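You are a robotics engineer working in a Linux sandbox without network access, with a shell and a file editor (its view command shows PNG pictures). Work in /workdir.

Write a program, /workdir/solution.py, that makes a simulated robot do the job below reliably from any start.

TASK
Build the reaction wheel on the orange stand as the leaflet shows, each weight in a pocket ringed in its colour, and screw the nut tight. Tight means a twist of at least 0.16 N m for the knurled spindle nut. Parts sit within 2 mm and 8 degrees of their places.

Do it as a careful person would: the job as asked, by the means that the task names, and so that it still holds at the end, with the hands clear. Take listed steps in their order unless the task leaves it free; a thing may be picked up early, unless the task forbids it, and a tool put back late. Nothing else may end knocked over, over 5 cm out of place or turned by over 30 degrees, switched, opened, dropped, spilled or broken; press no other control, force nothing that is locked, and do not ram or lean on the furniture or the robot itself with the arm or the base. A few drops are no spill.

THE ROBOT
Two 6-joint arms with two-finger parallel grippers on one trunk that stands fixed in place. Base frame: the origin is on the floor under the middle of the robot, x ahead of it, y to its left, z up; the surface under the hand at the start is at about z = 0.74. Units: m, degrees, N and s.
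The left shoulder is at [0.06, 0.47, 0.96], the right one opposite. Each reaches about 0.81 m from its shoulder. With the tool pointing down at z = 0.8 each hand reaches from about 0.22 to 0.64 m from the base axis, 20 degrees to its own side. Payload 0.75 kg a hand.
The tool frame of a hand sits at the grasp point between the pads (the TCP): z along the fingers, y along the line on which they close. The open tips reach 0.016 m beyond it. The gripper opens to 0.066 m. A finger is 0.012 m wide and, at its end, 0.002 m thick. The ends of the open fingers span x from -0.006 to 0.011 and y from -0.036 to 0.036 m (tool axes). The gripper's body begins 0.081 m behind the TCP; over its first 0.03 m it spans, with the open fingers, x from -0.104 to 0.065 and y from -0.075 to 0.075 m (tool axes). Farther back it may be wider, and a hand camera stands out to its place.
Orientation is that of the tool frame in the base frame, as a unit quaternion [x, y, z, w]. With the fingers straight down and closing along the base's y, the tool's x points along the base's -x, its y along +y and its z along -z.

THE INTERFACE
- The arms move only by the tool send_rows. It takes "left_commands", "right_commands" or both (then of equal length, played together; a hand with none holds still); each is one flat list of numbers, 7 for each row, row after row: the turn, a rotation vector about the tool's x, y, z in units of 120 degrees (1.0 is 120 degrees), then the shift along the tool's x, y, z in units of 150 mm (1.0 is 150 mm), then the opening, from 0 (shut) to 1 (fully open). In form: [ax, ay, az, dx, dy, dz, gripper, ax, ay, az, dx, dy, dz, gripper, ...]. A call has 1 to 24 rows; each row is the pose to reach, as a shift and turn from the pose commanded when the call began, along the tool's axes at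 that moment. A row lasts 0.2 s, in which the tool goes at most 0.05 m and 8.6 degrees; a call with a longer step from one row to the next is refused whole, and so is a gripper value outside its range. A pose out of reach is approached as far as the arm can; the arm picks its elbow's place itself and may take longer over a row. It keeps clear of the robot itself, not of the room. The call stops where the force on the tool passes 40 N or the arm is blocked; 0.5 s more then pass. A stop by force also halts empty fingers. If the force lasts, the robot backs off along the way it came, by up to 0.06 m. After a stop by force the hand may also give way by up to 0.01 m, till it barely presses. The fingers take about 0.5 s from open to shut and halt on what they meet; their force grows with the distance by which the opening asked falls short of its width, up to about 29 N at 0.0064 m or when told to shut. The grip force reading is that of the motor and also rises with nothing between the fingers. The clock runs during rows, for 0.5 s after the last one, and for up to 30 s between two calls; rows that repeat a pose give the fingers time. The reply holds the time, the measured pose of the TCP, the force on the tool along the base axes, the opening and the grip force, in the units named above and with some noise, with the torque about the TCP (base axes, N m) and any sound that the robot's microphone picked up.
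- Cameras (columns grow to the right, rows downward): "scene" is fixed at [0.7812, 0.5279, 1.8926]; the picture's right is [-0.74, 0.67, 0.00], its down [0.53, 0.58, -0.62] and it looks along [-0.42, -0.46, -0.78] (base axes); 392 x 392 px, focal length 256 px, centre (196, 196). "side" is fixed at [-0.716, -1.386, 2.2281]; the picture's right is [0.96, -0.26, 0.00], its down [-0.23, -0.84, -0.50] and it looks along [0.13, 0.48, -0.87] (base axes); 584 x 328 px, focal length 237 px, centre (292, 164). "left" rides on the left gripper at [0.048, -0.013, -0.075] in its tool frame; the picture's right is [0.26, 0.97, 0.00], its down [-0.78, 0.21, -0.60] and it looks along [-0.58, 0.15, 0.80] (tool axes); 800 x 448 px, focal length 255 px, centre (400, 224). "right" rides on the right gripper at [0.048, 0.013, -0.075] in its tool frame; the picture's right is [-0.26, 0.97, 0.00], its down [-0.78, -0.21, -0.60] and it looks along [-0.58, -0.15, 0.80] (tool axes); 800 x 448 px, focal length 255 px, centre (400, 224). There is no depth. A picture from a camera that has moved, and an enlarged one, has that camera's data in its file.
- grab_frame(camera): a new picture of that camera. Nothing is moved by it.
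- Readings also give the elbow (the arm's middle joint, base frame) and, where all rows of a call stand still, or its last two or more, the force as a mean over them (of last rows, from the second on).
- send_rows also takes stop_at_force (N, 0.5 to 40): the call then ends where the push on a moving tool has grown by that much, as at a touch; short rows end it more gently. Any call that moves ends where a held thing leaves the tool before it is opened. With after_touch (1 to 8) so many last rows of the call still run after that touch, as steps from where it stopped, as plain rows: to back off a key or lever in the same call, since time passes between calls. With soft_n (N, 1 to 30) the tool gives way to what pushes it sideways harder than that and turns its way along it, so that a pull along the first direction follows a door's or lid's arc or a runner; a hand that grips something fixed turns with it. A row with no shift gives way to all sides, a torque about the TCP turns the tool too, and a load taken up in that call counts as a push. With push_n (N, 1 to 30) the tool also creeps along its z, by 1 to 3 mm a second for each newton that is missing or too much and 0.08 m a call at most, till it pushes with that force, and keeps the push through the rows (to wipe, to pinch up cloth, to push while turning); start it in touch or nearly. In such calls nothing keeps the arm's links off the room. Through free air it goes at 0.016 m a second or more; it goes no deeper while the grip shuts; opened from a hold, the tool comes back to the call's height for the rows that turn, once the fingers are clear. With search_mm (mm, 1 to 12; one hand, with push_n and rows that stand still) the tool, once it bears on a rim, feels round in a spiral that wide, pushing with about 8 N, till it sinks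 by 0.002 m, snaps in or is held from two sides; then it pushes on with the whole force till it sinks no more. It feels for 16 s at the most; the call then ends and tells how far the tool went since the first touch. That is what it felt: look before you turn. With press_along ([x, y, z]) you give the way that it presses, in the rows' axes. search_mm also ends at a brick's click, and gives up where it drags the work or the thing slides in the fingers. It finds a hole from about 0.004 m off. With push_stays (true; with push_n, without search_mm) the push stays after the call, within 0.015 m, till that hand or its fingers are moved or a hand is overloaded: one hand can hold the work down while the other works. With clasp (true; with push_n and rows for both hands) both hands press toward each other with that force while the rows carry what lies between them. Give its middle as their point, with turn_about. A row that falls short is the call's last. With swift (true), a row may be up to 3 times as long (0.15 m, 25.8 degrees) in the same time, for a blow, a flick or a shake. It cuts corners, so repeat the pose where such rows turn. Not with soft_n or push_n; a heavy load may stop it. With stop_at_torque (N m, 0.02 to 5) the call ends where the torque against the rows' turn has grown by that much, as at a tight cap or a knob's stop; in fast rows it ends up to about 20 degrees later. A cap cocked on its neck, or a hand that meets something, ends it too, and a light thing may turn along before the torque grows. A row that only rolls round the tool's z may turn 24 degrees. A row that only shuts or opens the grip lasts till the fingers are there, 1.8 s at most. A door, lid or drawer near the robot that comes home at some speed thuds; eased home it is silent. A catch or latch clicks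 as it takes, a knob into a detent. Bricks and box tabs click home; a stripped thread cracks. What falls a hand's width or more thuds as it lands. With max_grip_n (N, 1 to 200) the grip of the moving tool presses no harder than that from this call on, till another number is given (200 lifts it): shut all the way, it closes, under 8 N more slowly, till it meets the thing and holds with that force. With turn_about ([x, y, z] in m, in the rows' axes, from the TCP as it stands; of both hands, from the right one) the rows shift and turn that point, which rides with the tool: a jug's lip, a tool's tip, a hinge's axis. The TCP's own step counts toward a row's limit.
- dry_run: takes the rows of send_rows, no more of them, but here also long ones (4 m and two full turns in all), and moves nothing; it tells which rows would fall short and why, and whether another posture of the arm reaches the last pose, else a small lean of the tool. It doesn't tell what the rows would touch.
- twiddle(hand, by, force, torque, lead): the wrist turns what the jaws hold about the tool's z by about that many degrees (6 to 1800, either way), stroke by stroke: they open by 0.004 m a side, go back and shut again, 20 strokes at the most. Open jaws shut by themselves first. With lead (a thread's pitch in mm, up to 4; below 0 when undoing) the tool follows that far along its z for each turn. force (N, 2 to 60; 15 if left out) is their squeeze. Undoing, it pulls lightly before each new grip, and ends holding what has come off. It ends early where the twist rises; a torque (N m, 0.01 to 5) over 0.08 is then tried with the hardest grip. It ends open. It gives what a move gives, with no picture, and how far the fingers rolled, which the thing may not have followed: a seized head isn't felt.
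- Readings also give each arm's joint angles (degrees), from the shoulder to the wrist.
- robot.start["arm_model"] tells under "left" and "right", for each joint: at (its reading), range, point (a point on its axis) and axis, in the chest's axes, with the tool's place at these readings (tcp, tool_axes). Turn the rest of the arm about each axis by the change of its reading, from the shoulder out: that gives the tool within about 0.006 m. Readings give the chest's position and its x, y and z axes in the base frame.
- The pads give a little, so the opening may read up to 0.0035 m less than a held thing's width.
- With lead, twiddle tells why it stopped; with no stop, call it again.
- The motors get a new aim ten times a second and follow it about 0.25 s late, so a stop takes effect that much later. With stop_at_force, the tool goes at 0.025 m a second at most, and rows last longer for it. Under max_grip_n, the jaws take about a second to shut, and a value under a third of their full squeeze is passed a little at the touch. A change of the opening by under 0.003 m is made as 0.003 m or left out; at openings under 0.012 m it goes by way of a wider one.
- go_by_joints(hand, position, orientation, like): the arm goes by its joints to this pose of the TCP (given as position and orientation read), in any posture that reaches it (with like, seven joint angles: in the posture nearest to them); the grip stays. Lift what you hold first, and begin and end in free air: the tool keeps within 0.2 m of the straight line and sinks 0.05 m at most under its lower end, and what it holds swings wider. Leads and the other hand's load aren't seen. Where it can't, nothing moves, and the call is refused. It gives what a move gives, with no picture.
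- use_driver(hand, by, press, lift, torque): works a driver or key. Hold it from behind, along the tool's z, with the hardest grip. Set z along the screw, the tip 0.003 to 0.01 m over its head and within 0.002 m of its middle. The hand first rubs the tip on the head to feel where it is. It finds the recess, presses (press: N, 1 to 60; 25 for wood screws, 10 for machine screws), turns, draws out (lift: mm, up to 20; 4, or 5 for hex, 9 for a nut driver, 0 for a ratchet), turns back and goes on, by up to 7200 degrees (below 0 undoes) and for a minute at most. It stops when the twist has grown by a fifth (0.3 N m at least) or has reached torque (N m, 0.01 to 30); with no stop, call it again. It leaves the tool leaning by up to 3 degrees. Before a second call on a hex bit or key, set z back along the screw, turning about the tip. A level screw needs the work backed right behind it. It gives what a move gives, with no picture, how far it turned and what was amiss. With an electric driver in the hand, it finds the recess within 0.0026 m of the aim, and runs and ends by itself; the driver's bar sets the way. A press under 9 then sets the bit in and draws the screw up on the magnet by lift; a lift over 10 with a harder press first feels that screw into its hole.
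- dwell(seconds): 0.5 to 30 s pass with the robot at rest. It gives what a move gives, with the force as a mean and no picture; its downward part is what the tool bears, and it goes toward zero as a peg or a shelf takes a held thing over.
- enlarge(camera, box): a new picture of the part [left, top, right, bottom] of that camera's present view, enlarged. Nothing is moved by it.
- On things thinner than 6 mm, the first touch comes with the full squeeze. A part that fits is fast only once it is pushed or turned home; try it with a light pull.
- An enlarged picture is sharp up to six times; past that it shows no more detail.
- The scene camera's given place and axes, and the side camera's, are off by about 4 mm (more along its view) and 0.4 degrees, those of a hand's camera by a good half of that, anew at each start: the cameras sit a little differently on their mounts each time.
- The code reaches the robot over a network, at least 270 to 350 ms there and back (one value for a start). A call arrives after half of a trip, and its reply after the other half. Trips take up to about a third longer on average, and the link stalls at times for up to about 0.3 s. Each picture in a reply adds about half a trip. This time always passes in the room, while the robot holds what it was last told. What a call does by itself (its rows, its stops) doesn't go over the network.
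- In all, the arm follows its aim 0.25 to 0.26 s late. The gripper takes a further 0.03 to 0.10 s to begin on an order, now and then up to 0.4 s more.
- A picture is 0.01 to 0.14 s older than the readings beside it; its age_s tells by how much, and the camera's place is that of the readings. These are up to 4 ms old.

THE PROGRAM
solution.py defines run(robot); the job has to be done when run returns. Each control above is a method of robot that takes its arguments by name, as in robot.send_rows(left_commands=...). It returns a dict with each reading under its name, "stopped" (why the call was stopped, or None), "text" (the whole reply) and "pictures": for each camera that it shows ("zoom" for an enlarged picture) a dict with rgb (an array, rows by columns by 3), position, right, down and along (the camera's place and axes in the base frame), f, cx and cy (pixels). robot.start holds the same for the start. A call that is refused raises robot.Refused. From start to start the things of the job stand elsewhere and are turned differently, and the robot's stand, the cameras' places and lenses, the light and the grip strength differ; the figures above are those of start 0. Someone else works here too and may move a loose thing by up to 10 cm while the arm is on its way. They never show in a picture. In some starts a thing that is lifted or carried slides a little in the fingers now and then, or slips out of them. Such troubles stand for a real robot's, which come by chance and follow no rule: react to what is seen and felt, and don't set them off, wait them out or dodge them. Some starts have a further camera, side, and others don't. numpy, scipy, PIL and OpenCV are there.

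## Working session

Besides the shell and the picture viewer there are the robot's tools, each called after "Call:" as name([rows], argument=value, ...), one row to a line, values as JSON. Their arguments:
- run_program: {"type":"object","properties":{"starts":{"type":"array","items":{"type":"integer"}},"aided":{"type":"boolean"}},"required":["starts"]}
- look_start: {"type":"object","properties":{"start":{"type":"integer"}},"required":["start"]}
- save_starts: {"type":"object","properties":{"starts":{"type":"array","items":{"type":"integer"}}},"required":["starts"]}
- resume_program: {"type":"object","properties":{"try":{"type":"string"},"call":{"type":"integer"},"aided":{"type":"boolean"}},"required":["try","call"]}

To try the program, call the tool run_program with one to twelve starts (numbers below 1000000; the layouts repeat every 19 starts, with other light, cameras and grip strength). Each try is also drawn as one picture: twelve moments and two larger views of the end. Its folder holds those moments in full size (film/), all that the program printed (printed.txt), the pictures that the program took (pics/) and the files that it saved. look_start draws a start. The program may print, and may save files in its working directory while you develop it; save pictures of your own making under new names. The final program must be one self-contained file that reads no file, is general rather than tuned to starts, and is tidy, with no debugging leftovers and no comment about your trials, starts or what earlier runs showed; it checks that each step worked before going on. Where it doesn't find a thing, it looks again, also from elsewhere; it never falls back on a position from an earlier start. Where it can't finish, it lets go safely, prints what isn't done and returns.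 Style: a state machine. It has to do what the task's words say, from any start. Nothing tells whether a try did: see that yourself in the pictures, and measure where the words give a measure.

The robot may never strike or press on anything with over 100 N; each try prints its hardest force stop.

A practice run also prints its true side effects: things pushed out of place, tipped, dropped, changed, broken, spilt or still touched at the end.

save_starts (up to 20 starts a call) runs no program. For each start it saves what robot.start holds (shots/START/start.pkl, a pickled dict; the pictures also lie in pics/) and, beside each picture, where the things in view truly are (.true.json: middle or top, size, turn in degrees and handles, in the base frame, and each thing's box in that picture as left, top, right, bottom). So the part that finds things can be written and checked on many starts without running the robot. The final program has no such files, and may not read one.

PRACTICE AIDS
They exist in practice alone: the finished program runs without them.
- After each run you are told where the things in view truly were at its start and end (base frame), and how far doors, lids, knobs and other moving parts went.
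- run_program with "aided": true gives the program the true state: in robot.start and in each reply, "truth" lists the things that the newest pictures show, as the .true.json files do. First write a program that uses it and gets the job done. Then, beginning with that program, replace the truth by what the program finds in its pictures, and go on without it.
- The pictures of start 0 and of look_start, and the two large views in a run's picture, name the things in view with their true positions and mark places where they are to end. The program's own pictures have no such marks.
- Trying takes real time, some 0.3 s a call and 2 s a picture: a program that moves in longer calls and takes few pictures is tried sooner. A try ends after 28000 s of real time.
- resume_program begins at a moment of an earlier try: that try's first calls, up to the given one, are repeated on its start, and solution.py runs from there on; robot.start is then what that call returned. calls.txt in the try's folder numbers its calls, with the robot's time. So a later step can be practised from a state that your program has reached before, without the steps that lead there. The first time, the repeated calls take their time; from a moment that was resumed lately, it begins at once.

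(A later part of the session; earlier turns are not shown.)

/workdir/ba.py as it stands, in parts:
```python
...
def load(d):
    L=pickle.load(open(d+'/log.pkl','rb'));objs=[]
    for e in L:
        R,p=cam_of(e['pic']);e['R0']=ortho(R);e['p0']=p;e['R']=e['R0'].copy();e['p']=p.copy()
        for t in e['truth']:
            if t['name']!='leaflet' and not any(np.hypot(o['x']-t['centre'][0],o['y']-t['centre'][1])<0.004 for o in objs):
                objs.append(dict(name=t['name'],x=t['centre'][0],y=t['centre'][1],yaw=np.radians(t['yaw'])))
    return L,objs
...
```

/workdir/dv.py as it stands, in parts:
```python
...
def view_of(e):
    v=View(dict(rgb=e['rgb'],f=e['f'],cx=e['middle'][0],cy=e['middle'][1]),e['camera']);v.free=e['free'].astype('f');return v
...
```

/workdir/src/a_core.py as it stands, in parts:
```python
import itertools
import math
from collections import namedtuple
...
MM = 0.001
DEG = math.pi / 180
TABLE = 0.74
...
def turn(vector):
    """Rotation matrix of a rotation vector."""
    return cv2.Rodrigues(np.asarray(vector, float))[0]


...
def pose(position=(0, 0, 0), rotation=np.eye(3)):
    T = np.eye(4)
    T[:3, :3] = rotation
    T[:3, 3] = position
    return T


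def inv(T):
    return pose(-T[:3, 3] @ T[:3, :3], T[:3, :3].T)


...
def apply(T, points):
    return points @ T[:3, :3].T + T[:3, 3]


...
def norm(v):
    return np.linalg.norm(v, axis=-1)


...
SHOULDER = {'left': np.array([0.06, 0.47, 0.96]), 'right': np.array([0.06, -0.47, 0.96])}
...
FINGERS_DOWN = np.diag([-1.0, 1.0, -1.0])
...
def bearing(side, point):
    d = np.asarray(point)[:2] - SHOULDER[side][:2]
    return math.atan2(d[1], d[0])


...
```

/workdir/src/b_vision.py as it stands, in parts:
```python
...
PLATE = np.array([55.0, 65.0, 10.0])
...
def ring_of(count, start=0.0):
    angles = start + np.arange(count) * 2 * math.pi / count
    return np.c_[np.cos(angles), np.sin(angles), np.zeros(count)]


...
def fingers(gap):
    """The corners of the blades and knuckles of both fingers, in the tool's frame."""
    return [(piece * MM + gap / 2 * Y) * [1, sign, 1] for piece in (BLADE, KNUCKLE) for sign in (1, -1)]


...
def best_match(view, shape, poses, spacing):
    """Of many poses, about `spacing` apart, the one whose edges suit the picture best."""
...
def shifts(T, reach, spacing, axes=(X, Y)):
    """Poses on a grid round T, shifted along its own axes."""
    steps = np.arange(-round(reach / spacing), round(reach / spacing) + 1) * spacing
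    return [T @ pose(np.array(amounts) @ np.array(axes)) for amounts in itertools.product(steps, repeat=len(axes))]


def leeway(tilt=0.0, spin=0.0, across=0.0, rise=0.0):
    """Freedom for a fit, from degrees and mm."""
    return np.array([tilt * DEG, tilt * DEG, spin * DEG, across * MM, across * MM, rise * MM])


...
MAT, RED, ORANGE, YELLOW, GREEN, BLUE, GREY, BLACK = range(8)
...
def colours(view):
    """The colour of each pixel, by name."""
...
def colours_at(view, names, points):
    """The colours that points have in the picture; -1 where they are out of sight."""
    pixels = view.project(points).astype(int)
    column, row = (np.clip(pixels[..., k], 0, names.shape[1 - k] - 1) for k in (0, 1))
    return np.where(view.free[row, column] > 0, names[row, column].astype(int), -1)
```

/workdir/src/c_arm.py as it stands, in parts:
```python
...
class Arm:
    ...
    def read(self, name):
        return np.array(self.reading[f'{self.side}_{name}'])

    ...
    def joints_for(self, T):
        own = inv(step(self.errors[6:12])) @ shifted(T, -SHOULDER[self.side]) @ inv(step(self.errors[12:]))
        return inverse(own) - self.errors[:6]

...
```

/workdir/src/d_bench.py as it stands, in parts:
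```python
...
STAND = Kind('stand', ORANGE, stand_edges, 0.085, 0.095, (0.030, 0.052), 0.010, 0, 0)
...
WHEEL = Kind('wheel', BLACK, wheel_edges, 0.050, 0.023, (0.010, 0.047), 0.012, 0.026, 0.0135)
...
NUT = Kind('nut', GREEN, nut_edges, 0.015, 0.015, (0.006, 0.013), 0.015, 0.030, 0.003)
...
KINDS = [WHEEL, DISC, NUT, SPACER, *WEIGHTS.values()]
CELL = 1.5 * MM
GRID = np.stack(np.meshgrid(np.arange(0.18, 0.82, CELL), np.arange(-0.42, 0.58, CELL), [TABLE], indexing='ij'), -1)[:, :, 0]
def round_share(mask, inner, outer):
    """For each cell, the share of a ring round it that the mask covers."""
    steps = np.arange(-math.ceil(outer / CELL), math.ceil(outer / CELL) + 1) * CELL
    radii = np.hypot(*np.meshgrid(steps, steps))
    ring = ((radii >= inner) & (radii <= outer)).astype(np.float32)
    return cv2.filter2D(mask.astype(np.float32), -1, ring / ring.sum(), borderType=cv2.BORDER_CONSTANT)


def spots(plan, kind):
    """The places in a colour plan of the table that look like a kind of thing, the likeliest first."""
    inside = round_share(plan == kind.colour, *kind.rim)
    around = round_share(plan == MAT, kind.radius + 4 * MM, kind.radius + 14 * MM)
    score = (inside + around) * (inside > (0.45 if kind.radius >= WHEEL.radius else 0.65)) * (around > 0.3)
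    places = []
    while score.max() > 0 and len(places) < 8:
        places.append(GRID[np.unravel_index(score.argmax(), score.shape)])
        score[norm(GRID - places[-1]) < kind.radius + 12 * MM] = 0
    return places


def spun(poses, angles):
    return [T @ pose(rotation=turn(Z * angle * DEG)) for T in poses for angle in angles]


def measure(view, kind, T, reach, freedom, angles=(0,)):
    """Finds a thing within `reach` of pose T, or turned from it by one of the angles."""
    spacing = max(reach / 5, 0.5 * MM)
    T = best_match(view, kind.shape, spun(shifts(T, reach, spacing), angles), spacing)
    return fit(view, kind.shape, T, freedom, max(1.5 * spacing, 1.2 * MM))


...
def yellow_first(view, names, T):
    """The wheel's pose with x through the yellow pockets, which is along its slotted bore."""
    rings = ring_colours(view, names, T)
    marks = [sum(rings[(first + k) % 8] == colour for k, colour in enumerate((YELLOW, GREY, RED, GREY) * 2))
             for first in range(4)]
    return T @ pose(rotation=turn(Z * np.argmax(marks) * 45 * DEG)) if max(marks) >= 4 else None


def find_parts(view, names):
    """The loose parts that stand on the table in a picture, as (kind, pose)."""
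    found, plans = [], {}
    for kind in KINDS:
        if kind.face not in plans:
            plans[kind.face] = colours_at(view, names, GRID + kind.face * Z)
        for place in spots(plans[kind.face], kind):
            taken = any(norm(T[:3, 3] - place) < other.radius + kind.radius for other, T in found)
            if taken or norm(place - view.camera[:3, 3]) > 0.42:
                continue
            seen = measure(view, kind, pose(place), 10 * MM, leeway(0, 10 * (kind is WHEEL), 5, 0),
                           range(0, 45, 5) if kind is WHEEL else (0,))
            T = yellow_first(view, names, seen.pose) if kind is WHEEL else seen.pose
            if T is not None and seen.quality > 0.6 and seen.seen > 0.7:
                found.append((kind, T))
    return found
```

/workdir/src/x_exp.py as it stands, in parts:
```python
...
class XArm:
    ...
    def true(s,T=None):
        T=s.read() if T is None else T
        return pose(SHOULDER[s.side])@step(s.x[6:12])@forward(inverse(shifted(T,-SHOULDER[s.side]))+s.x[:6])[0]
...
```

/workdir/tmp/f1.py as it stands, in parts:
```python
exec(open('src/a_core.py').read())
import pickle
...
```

View /workdir/tmp/m.png

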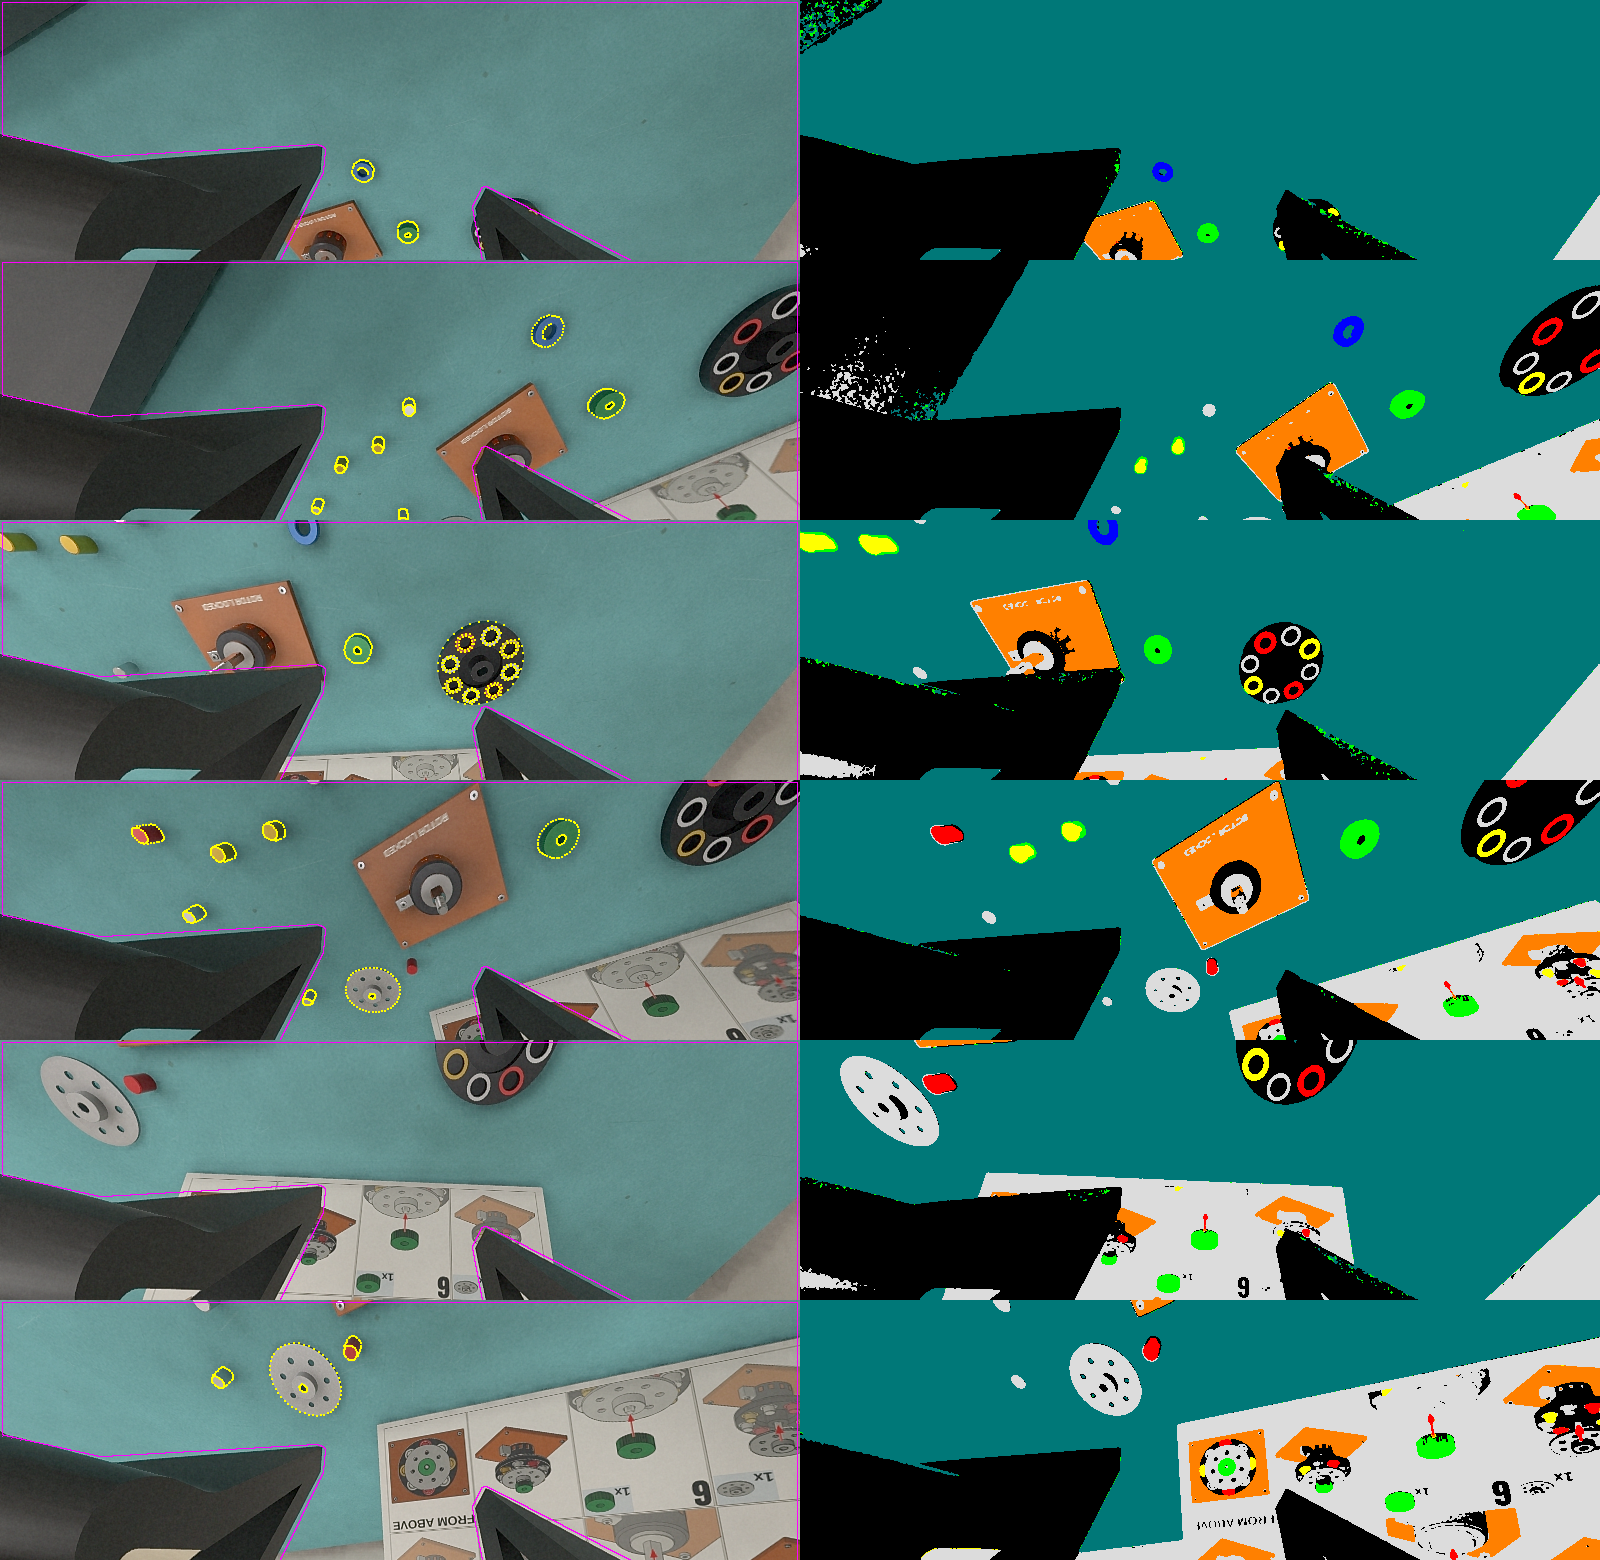

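```bash
cd /workdir; cat > tmp/t1.py <<'E'
exec(open('dv.py').read())
L=pickle.load(open('runs/017_start0/log.pkl','rb'));ims=[]
S=[e for e in L if e['tag']=='survey']
for e in (S[3],S[4],S[10],S[11]):
    v=view_of(e);n=colours(v)
    for kind in KINDS:
        for p in spots(colours_at(v,n,GRID+kind.face*Z),kind):
            a=[measure(v,kind,pose(p),10*MM,leeway(0,10*(kind is WHEEL),5,r),range(0,45,5) if kind is WHEEL else (0,)) for r in (0,3)]
            print(kind.name,p/MM,'d%.2f'%norm(p-v.camera[:3,3]),[(round(s.quality,2),round(s.seen,2),(s.pose[:3,3]/MM).round(1).tolist()) for s in a])
    print()
E
python3 tmp/t1.py | sed 's/np.float64//g'; python3 - <<'E'
import json,glob
for s in range(0,19,3):
    for f in glob.glob(f'/workdir/shots/{s}/pics/*scene.true.json'):
        J=json.load(open(f));J=J['things'] if isinstance(J,dict) and 'things' in J else J
        print([ {k:v for k,v in t.items() if k!='box'} for t in J if 'leaf' in t['name']])
E
```

```text
wheel [576. 360. 740.] d0.41 [((0.3), (0.93), [582.9, 362.4, 740.0]), ((0.29), (0.93), [582.7, 362.0, 740.4])]
clamp disc [598.5 -13.5 740. ] d0.37 [((0.76), (1.0), [600.7, -14.8, 740.0]), ((0.95), (1.0), [603.5, -17.0, 736.1])]
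clamp disc [715.5 313.5 740. ] d0.46 [((0.38), (1.0), [722.1, 305.4, 740.0]), ((0.31), (1.0), [721.8, 304.3, 740.5])]
clamp disc [718.5 366.  740. ] d0.48 [((0.32), (1.0), [722.6, 359.7, 740.0]), ((0.33), (1.0), [721.0, 358.5, 741.5])]
clamp disc [712.5 262.5 740. ] d0.44 [((0.28), (1.0), [717.5, 257.6, 740.0]), ((0.27), (1.0), [718.7, 258.2, 738.6])]
clamp disc [706.5  69.  740. ] d0.41 [((0.52), (0.81), [715.7, 81.8, 740.0]), ((0.6), (0.81), [715.0, 81.9, 740.9])]
nut [519. 237. 740.] d0.33 [((0.76), (1.0), [520.1, 238.5, 740.0]), ((0.79), (1.0), [521.1, 239.6, 737.4])]
red weight [579.  57. 740.] d0.34 [((0.29), (1.0), [586.4, 54.1, 740.0]), ((0.31), (1.0), [586.7, 54.0, 739.1])]
red weight [ 342. -102.  740.] d0.38 [((0.96), (1.0), [340.2, -106.7, 740.0]), ((0.96), (1.0), [339.8, -107.6, 738.9])]
red weight [595.5 393.  740. ] d0.44 [((0.26), (1.0), [605.1, 394.4, 740.0]), ((0.26), (1.0), [604.7, 393.9, 740.5])]
steel weight [ 408. -135.  740.] d0.39 [((0.96), (1.0), [410.4, -136.9, 740.0]), ((0.96), (1.0), [410.4, -136.5, 740.4])]
steel weight [567. -99. 740.] d0.40 [((0.87), (1.0), [564.4, -98.9, 740.0]), ((0.91), (1.0), [564.9, -99.6, 739.1])]
steel weight [660.   52.5 740. ] d0.39 [((0.41), (1.0), [664.2, 52.9, 740.0]), ((0.41), (1.0), [663.6, 53.0, 740.7])]
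steel weight [564. -27. 740.] d0.36 [((0.39), (1.0), [569.6, -16.7, 740.0]), ((0.39), (1.0), [569.4, -16.4, 740.5])]
steel weight [583.5 -39.  740. ] d0.37 [((0.54), (1.0), [592.4, -38.3, 740.0]), ((0.54), (1.0), [592.3, -38.3, 740.0])]
steel weight [556.5  -3.  740. ] d0.35 [((0.26), (1.0), [558.8, -5.0, 740.0]), ((0.29), (1.0), [559.2, -4.3, 739.8])]
steel weight [589.5  27.  740. ] d0.35 [((0.33), (1.0), [600.7, 23.0, 740.0]), ((0.33), (1.0), [600.7, 23.0, 739.8])]
steel weight [622.5   1.5 740. ] d0.38 [((0.52), (1.0), [615.3, 13.0, 740.0]), ((0.52), (1.0), [615.6, 12.9, 739.6])]
brass weight [394.5   6.  740. ] d0.32 [((0.91), (1.0), [392.8, 2.5, 740.0]), ((0.91), (1.0), [392.6, 2.0, 738.9])]
brass weight [384. -51. 740.] d0.35 [((0.96), (1.0), [383.2, -55.3, 740.0]), ((0.96), (1.0), [383.1, -55.8, 739.1])]
brass weight [582.  343.5 740. ] d0.40 [((0.22), (1.0), [577.8, 344.3, 740.0]), ((0.24), (1.0), [578.1, 344.9, 739.4])]

clamp disc [603.  -16.5 740. ] d0.44 [((0.97), (1.0), [600.4, -15.1, 740.0]), ((0.71), (1.0), [601.1, -20.7, 736.0])]
clamp disc [712.5 267.  740. ] d0.33 [((0.35), (1.0), [721.9, 272.2, 740.0]), ((0.32), (1.0), [722.3, 272.4, 739.3])]
clamp disc [717.  334.5 740. ] d0.34 [((0.37), (1.0), [725.2, 327.9, 740.0]), ((0.33), (1.0), [725.0, 328.3, 740.6])]
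clamp disc [736.5 450.  740. ] d0.37 [((0.29), (1.0), [731.3, 458.2, 740.0]), ((0.27), (1.0), [731.7, 458.5, 739.4])]
clamp disc [720.  385.5 740. ] d0.34 [((0.28), (0.94), [729.2, 387.0, 740.0]), ((0.26), (0.94), [730.0, 387.2, 739.1])]
red weight [582.  60. 740.] d0.39 [((0.36), (1.0), [583.8, 49.8, 740.0]), ((0.4), (1.0), [583.8, 49.7, 739.7])]
red weight [598.5 399.  740. ] d0.31 [((0.47), (1.0), [592.8, 400.5, 740.0]), ((0.47), (1.0), [592.9, 400.8, 739.2])]
steel weight [693.  451.5 740. ] d0.35 [((0.35), (1.0), [705.4, 455.9, 740.0]), ((0.33), (1.0), [705.1, 455.7, 740.6])]
steel weight [669.   58.5 740. ] d0.40 [((0.22), (1.0), [679.0, 50.3, 740.0]), ((0.22), (1.0), [679.0, 50.3, 740.0])]
steel weight [631.5   1.5 740. ] d0.43 [((0.39), (1.0), [627.1, -8.4, 740.0]), ((0.35), (1.0), [627.1, -8.6, 740.1])]
steel weight [588.  -28.5 740. ] d0.45 [((0.36), (1.0), [595.8, -27.3, 740.0]), ((0.33), (1.0), [595.9, -27.6, 739.8])]
steel weight [613.5  33.  740. ] d0.41 [((0.17), (1.0), [602.8, 35.6, 740.0]), ((0.2), (1.0), [602.8, 34.9, 739.2])]
steel weight [571.5 -15.  740. ] d0.44 [((0.33), (1.0), [582.0, -23.1, 740.0]), ((0.31), (1.0), [582.0, -22.9, 740.1])]
steel weight [607.5 -28.5 740. ] d0.45 [((0.43), (1.0), [607.9, -26.4, 740.0]), ((0.46), (1.0), [607.8, -26.1, 740.3])]
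steel weight [624.  -16.5 740. ] d0.44 [((0.41), (1.0), [625.5, -10.3, 740.0]), ((0.41), (1.0), [625.3, -9.6, 740.6])]
brass weight [583.5 340.5 740. ] d0.30 [((0.36), (1.0), [579.2, 348.1, 740.0]), ((0.39), (1.0), [579.0, 347.8, 741.8])]

clamp disc [595.5 -16.5 740. ] d0.33 [((0.9), (1.0), [598.2, -14.4, 740.0]), ((0.9), (1.0), [598.5, -13.5, 738.8])]
clamp disc [786.   55.5 740. ] d0.45 [((0.22), (0.78), [793.8, 66.8, 740.0]), ((0.2), (0.78), [793.0, 66.2, 740.8])]
nut [520.5 226.5 740. ] d0.50 [((0.85), (0.84), [517.4, 239.9, 740.0]), ((0.88), (0.84), [517.3, 242.9, 738.2])]
red weight [579.   49.5 740. ] d0.37 [((0.47), (1.0), [581.0, 56.0, 740.0]), ((0.47), (1.0), [581.4, 58.3, 737.2])]
steel weight [564. -99. 740.] d0.29 [((0.64), (1.0), [562.1, -100.1, 740.0]), ((0.73), (1.0), [561.8, -100.7, 742.2])]
steel weight [589.5   7.5 740. ] d0.34 [((0.35), (1.0), [595.7, 5.9, 740.0]), ((0.35), (1.0), [595.7, 5.9, 740.1])]
steel weight [561.  -19.5 740. ] d0.33 [((0.36), (1.0), [563.1, -21.8, 740.0]), ((0.36), (1.0), [563.1, -21.7, 739.8])]
steel weight [589.5 -60.  740. ] d0.31 [((0.31), (1.0), [598.6, -56.3, 740.0]), ((0.36), (1.0), [599.0, -55.5, 738.6])]
steel weight [564.  -40.5 740. ] d0.32 [((0.26), (1.0), [573.4, -35.2, 740.0]), ((0.28), (1.0), [573.3, -35.4, 740.2])]
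steel weight [615.   0. 740.] d0.35 [((0.37), (1.0), [604.6, 3.3, 740.0]), ((0.39), (1.0), [604.4, 2.5, 741.0])]
steel weight [627.  -31.5 740. ] d0.33 [((0.35), (1.0), [624.5, -33.2, 740.0]), ((0.37), (1.0), [624.6, -33.0, 739.7])]
steel weight [571.5  -1.5 740. ] d0.34 [((0.29), (1.0), [569.5, -6.3, 740.0]), ((0.31), (1.0), [569.6, -6.0, 739.6])]

wheel [552.  358.5 740. ] d0.49 [((0.21), (1.0), [542.4, 355.4, 740.0]), ((0.22), (1.0), [542.5, 357.0, 739.1])]
clamp disc [703.5  70.5 740. ] d0.35 [((0.33), (1.0), [708.9, 70.7, 740.0]), ((0.37), (1.0), [709.6, 70.9, 739.3])]
clamp disc [783.   58.5 740. ] d0.40 [((0.22), (1.0), [774.4, 66.8, 740.0]), ((0.17), (1.0), [774.0, 66.6, 740.0])]
clamp disc [705.  199.5 740. ] d0.42 [((0.28), (1.0), [712.7, 189.5, 740.0]), ((0.3), (1.0), [713.3, 190.4, 739.1])]
nut [519. 234. 740.] d0.39 [((0.79), (1.0), [519.0, 238.1, 740.0]), ((0.84), (1.0), [519.4, 241.1, 737.7])]
red weight [579.  51. 740.] d0.29 [((0.42), (1.0), [589.4, 63.2, 740.0]), ((0.4), (1.0), [589.3, 63.0, 740.5])]
red weight [517.5 346.5 740. ] d0.48 [((0.54), (1.0), [525.2, 338.8, 740.0]), ((0.57), (1.0), [525.3, 339.2, 739.8])]
steel weight [505.5 193.5 740. ] d0.35 [((0.3), (1.0), [507.3, 204.4, 740.0]), ((0.37), (1.0), [507.5, 205.0, 739.2])]
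steel weight [661.5  37.5 740. ] d0.32 [((0.28), (1.0), [663.8, 42.7, 740.0]), ((0.28), (1.0), [664.6, 43.2, 738.9])]
steel weight [624. -12. 740.] d0.29 [((0.31), (1.0), [620.3, -8.6, 740.0]), ((0.31), (1.0), [620.4, -8.6, 739.9])]
steel weight [589.5  15.  740. ] d0.28 [((0.24), (1.0), [592.6, 12.9, 740.0]), ((0.22), (1.0), [592.7, 13.0, 739.6])]
steel weight [609.   9. 740.] d0.28 [((0.24), (1.0), [612.9, 4.1, 740.0]), ((0.24), (1.0), [612.9, 4.1, 740.0])]
steel weight [618.  -37.5 740. ] d0.28 [((0.31), (1.0), [616.7, -36.0, 740.0]), ((0.31), (1.0), [616.8, -36.0, 739.8])]
steel weight [663.   91.5 740. ] d0.34 [((0.27), (1.0), [666.5, 85.9, 740.0]), ((0.29), (1.0), [666.6, 86.0, 739.9])]
steel weight [661.5  61.5 740. ] d0.33 [((0.36), (1.0), [664.8, 54.4, 740.0]), ((0.36), (1.0), [665.0, 54.5, 739.7])]
brass weight [538.5 403.5 740. ] d0.53 [((0.41), (1.0), [528.4, 403.7, 740.0]), ((0.39), (1.0), [528.3, 404.1, 739.7])]
brass weight [582. 327. 740.] d0.47 [((0.52), (1.0), [574.8, 325.6, 740.0]), ((0.52), (1.0), [574.8, 325.3, 740.1])]

[]
[]
[]
[]
[{'name': 'leaflet', 'centre': [0.766, 0.202, 0.873], 'size': [0.42, 0.193, 0.265], 'yaw': -89.0, 'tilt': 0, 'foot_top_z': [0.74, 1.005]}]
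[]
[{'name': 'leaflet', 'centre': [0.736, 0.259, 0.873], 'size': [0.42, 0.193, 0.265], 'yaw': -81.0, 'tilt': 0, 'foot_top_z': [0.74, 1.005]}]
```

```bash
cd /workdir; python3 - <<'E'
s=open('src/d_bench.py').read()
s=s.replace('''    score = (inside + around) * (inside > (0.45 if kind.radius >= WHEEL.radius else 0.65)) * (around > 0.3)
''','''    alone = round_share(plan == kind.colour, kind.radius + 2 * MM, kind.radius + 8 * MM) < 0.36
    score = (inside + around) * (inside > (0.45 if kind.radius >= WHEEL.radius else 0.65)) * (around > 0.3) * alone
''')
s=s.replace('''def measure(view, kind, T, reach, freedom, angles=(0,)):
    """Finds a thing within `reach` of pose T, or turned from it by one of the angles."""
    spacing = max(reach / 5, 0.5 * MM)
    T = best_match(view, kind.shape, spun(shifts(T, reach, spacing), angles), spacing)
''','''def measure(view, kind, T, reach, freedom, angles=(0,), names=None):
    """Finds a thing within `reach` of pose T, or turned from it by one of the angles; first by colour, if named."""
    spacing, guide = max(reach / 5, 0.5 * MM), copy.copy(view)
    if names is not None:
        guide.rgb = np.dstack([names == kind.colour] * 3) * np.float32(60)
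    T = best_match(guide, kind.shape, spun(shifts(T, reach, spacing), angles), spacing)
''')
s=s.replace('''            seen = measure(view, kind, pose(place), 10 * MM, leeway(0, 10 * (kind is WHEEL), 5, 0),
                           range(0, 45, 5) if kind is WHEEL else (0,))
            T = yellow_first(view, names, seen.pose) if kind is WHEEL else seen.pose
''','''            if kind is WHEEL:
                seen = measure(view, kind, pose(place), 10 * MM, leeway(0, 10, 5, 0), range(0, 45, 5))
                T = yellow_first(view, names, seen.pose)
            else:
                seen = measure(view, kind, pose(place), 10 * MM, leeway(0, 0, 5, 0), names=names)
                T = seen.pose
''')
s=s.replace("> 0.42:","> 0.45:")
s+='''

class Part:
    def __init__(self, kind, T):
        self.kind, self.pose = kind, T

    @property
    def place(self):
        return self.pose[:3, 3]

    def corners(self, margin=0.0):
        """Points round its foot and its top."""
        rim = (self.kind.radius + margin) * ring_of(16)
        return apply(self.pose, np.vstack([rim, rim + (self.kind.height + margin) * Z]))


# ---------------------------------------------------------------- the bench

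# Heights on the stand: the spindle's tip, and the seats of the parts.
TIP, SEAT = 0.095, {'spacer': 0.044, 'wheel': 0.054, 'clamp disc': 0.077, 'nut': 0.0905}
POCKET_FLOOR = 0.003
BODY = np.array(list(itertools.product(np.linspace(-0.104, 0.065, 12), np.linspace(-0.075, 0.075, 11), [-0.081])))


def hand_points(opening):
    """Points on the fingers and under the gripper's body, with the room that each of them needs."""
    blades = [a + share * (b - a) for corners in fingers(opening)[:2] for a, b in itertools.product(corners[:4], corners)
              for share in (0, 0.06, 0.12, 0.25, 0.45, 0.7, 1)]
    points = np.vstack([np.unique(np.round(blades, 3), axis=0), *fingers(opening)[2:], BODY])
    return points, np.interp(-points[:, 2], [-0.005, 0.081], [2 * MM, 8 * MM])


class Bench:
    """What is known of the table: the stand, the parts on it, the loose parts and the bare mat between them."""

    def __init__(self, stand):
        self.stand, self.mounted, self.loose = stand, [], []
        self.bare = np.zeros(GRID.shape[:2], bool)
        self.clutter = np.zeros(GRID.shape[:2])

    def on_spindle(self, height):
        return self.stand[:3, 3] + height * Z

    def note(self, view):
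        """Brings the knowledge up to date with a picture."""
        names = colours(view)
        found = [Part(*each) for each in find_parts(view, names)]

        def superseded(part):
            top = apply(part.pose, part.kind.rim[1] * ring_of(12) + part.kind.face * Z)
            return ((colours_at(view, names, top[None]) == MAT).mean() > 0.9
                    or any(norm(new.place - part.place) < new.kind.radius + part.kind.radius for new in found))

        self.loose = [part for part in self.loose if not superseded(part)] + found
        self.bare |= (colours_at(view, names, GRID) == MAT) & (norm(GRID - view.camera[:3, 3]) < 0.6)
        for place, radius in [(self.on_spindle(0), STAND.radius)] + [(part.place, part.kind.radius) for part in found]:
            self.bare |= norm(GRID - place) < radius + 0.012
        # Whatever else covers the mat, such as the leaflet, is taken for a steep hill.
        self.clutter = 1.8 * CELL * cv2.distanceTransform((~self.bare).astype(np.uint8), cv2.DIST_L2, 3)

    def room(self, points, but=None, finished=False):
        """For each point, about how far it is from everything on the table, except one part."""
        posts = [(self.on_spindle(0), 0.042, 0.040), (self.on_spindle(0), 0.015, 0.054), (self.on_spindle(0), 0.007, TIP)]
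        if finished or len(self.mounted) > 1:
            posts += [(self.on_spindle(0), WHEEL.radius, 0.080), (self.on_spindle(0), 0.015, 0.091)]
        posts += [(part.place, part.kind.radius, part.kind.height) for part in self.loose if part is not but]
        places, radii, tops = (np.array(column) for column in zip(*posts))
        offsets = points[:, None] - places
        to_posts = np.maximum(norm(offsets[..., :2]) - radii, offsets[..., 2] - tops).min(1)
        to_plate = (np.abs(apply(inv(self.stand), points)) - PLATE * MM).max(1)
        cells = np.clip((points - GRID[0, 0])[:, :2] / CELL, 0, np.array(self.bare.shape) - 1).astype(int)
        hill = self.clutter[tuple(cells.T)]
        to_hill = np.where(hill > 5 * MM, 0.5 * (points[:, 2] - TABLE - hill), 1.0)
        to_table = np.where(points[:, 2] > points[:, 2].min() + 0.02, points[:, 2] - TABLE, 1.0)
        return np.minimum.reduce([to_posts, to_plate, to_hill, to_table])
'''
open('src/d_bench.py','w').write(s)
c=open('src/a_core.py').read()
c=c.replace('import itertools\n','import copy\nimport enum\nimport itertools\n',1)
open('src/a_core.py','w').write(c)
E
cat > src/e_plan.py <<'E'


# ---------------------------------------------------------------- planning grasps

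PAD = np.array([0.0033, 0, 0.0115])
SPARE = 0.013
ROLLS = np.array([0, 20, -20, 40, -40, 60, -60, 80, -80]) * DEG
Plan = namedtuple('Plan', 'cost arm part held spot')


def hold(kind, lean, centred=False):
    """The pose of a part in a hand that leans by this much. A centred part is on the tool's own axis."""
    pad = PAD * [not centred, 1, 1]
    above_tips = (0.016 - pad[2]) * math.cos(lean) + (0.008 - pad[0]) * math.sin(lean)
    return pose(pad) @ inv(pose((kind.tips + above_tips) * Z, turn(-Y * lean) @ FINGERS_DOWN))


def facing(arm, place, roll=0.0):
    """An upright pose at a place, turned by `roll` from pointing away from the shoulder."""
    return pose(place, turn(Z * (bearing(arm.side, place) + roll)))


def strain(arm, T):
    """What it costs the arm to work at pose T and to come to it from above; infinite if it cannot."""
    ease = min(arm.ease(T), arm.ease(pose(np.r_[T[:2, 3], max(T[2, 3], TABLE + 0.15)], T[:3, :3])))
    return math.inf if ease < 0 else max(0.0, 12 - ease / DEG) + 0.05 * np.abs(arm.joints_for(T)[3::2]).sum() / DEG


class Planner:
    """Chooses which hand takes a part and how, and where a part that is out of the left hand's way is put down."""

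    def __init__(self, bench, left, right):
        self.bench, self.left, self.right = bench, left, right
        self.hands = {kind.name: hand_points(kind.width + SPARE) for kind in KINDS}

    def cost(self, arm, T, part, finished=False):
        """The cost of having the open hand round a part at tool pose T."""
        cost = strain(arm, T)
        if cost == math.inf:
            return cost
        points, needs = self.hands[part.kind.name]
        room = (self.bench.room(apply(T, points), part, finished) - needs).min()
        return math.inf if room < 0 else cost + 2 * max(0.0, 6 - room / MM)

    def grasps(self, arm, part, leans, direct=False, finished=False):
        """The best grasp at each lean, as (cost, pose of the part in the hand)."""
        for lean in leans:
            held = hold(part.kind, lean * DEG, centred=direct and part.kind is NUT)
            tools = [facing(arm, part.place, roll) @ inv(held) for roll in ROLLS]
            options = [(self.cost(arm, T, part, finished), inv(T) @ part.pose) for T in tools]
            if direct and part.kind is WHEEL:
                options = [(cost + self.mounting(WHEEL, held, self.bench.on_spindle(SEAT['wheel']))[0], held)
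                           for cost, held in options]
            cost, held = min(options, key=lambda option: option[0])
            if cost < math.inf:
                yield cost + 0.3 * abs(lean - (15 if part.kind.shape is weight_edges else 0)), held

    def mounting(self, kind, held, place):
        """The best tool pose for setting a held part upright at a place on the stand, with its cost."""
        if kind is WHEEL:
            tools = [pose(place, self.bench.stand[:3, :3] @ turn(Z * yaw * DEG)) @ inv(held) for yaw in (90, -90)]
        else:
            tools = [facing(self.left, place, roll) @ inv(squared(held)) for roll in ROLLS[:5]]
        return min(((strain(self.left, T), T) for T in tools), key=lambda option: option[0])

    def direct(self, part, finished=False):
        """A plan to take a part with the left hand straight to the stand, or None."""
        leans = (0,) if part.kind is NUT else (10, 15, 20, 25) if part.kind.shape is weight_edges else (0, 5, 10, 15)
        plans = [Plan(cost, self.left, part, held, None) for cost, held in self.grasps(self.left, part, leans, True, finished)]
        return min(plans, key=lambda plan: plan.cost, default=None)

    def relay(self, part):
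        """A plan to bring a part to where the left hand can take it, or None."""
        grasps = sorted(((cost, arm, held) for arm in (self.right, self.left)
                         for cost, held in self.grasps(arm, part, range(0, 56, 5))), key=lambda grasp: grasp[0])
        for cost, arm, held in grasps[:8]:
            spot = self.spot(arm, part, held)
            if spot is not None:
                return Plan(100 + cost, arm, part, held, spot)
        return None

    def spot(self, arm, part, held):
        """A tool pose for putting a held part down on bare mat within the left hand's reach, or None."""
        places = GRID[::10, ::10][self.bench.bare[::10, ::10]]
        room = np.minimum.reduce([self.bench.room(places + part.kind.radius * out + MM * Z, part) for out in ring_of(8)])
        places = places[norm(places - SHOULDER['left'] * [1, 1, 0] - TABLE * Z) < 0.62]
        return None


def squared(held):
    """The pose of a round part in the hand, turned about its axis until its y is along the fingers' closing."""
    return held @ pose(rotation=turn(Z * math.atan2(-held[1, 0], held[1, 1])))
E
```

```text
(no output)
```

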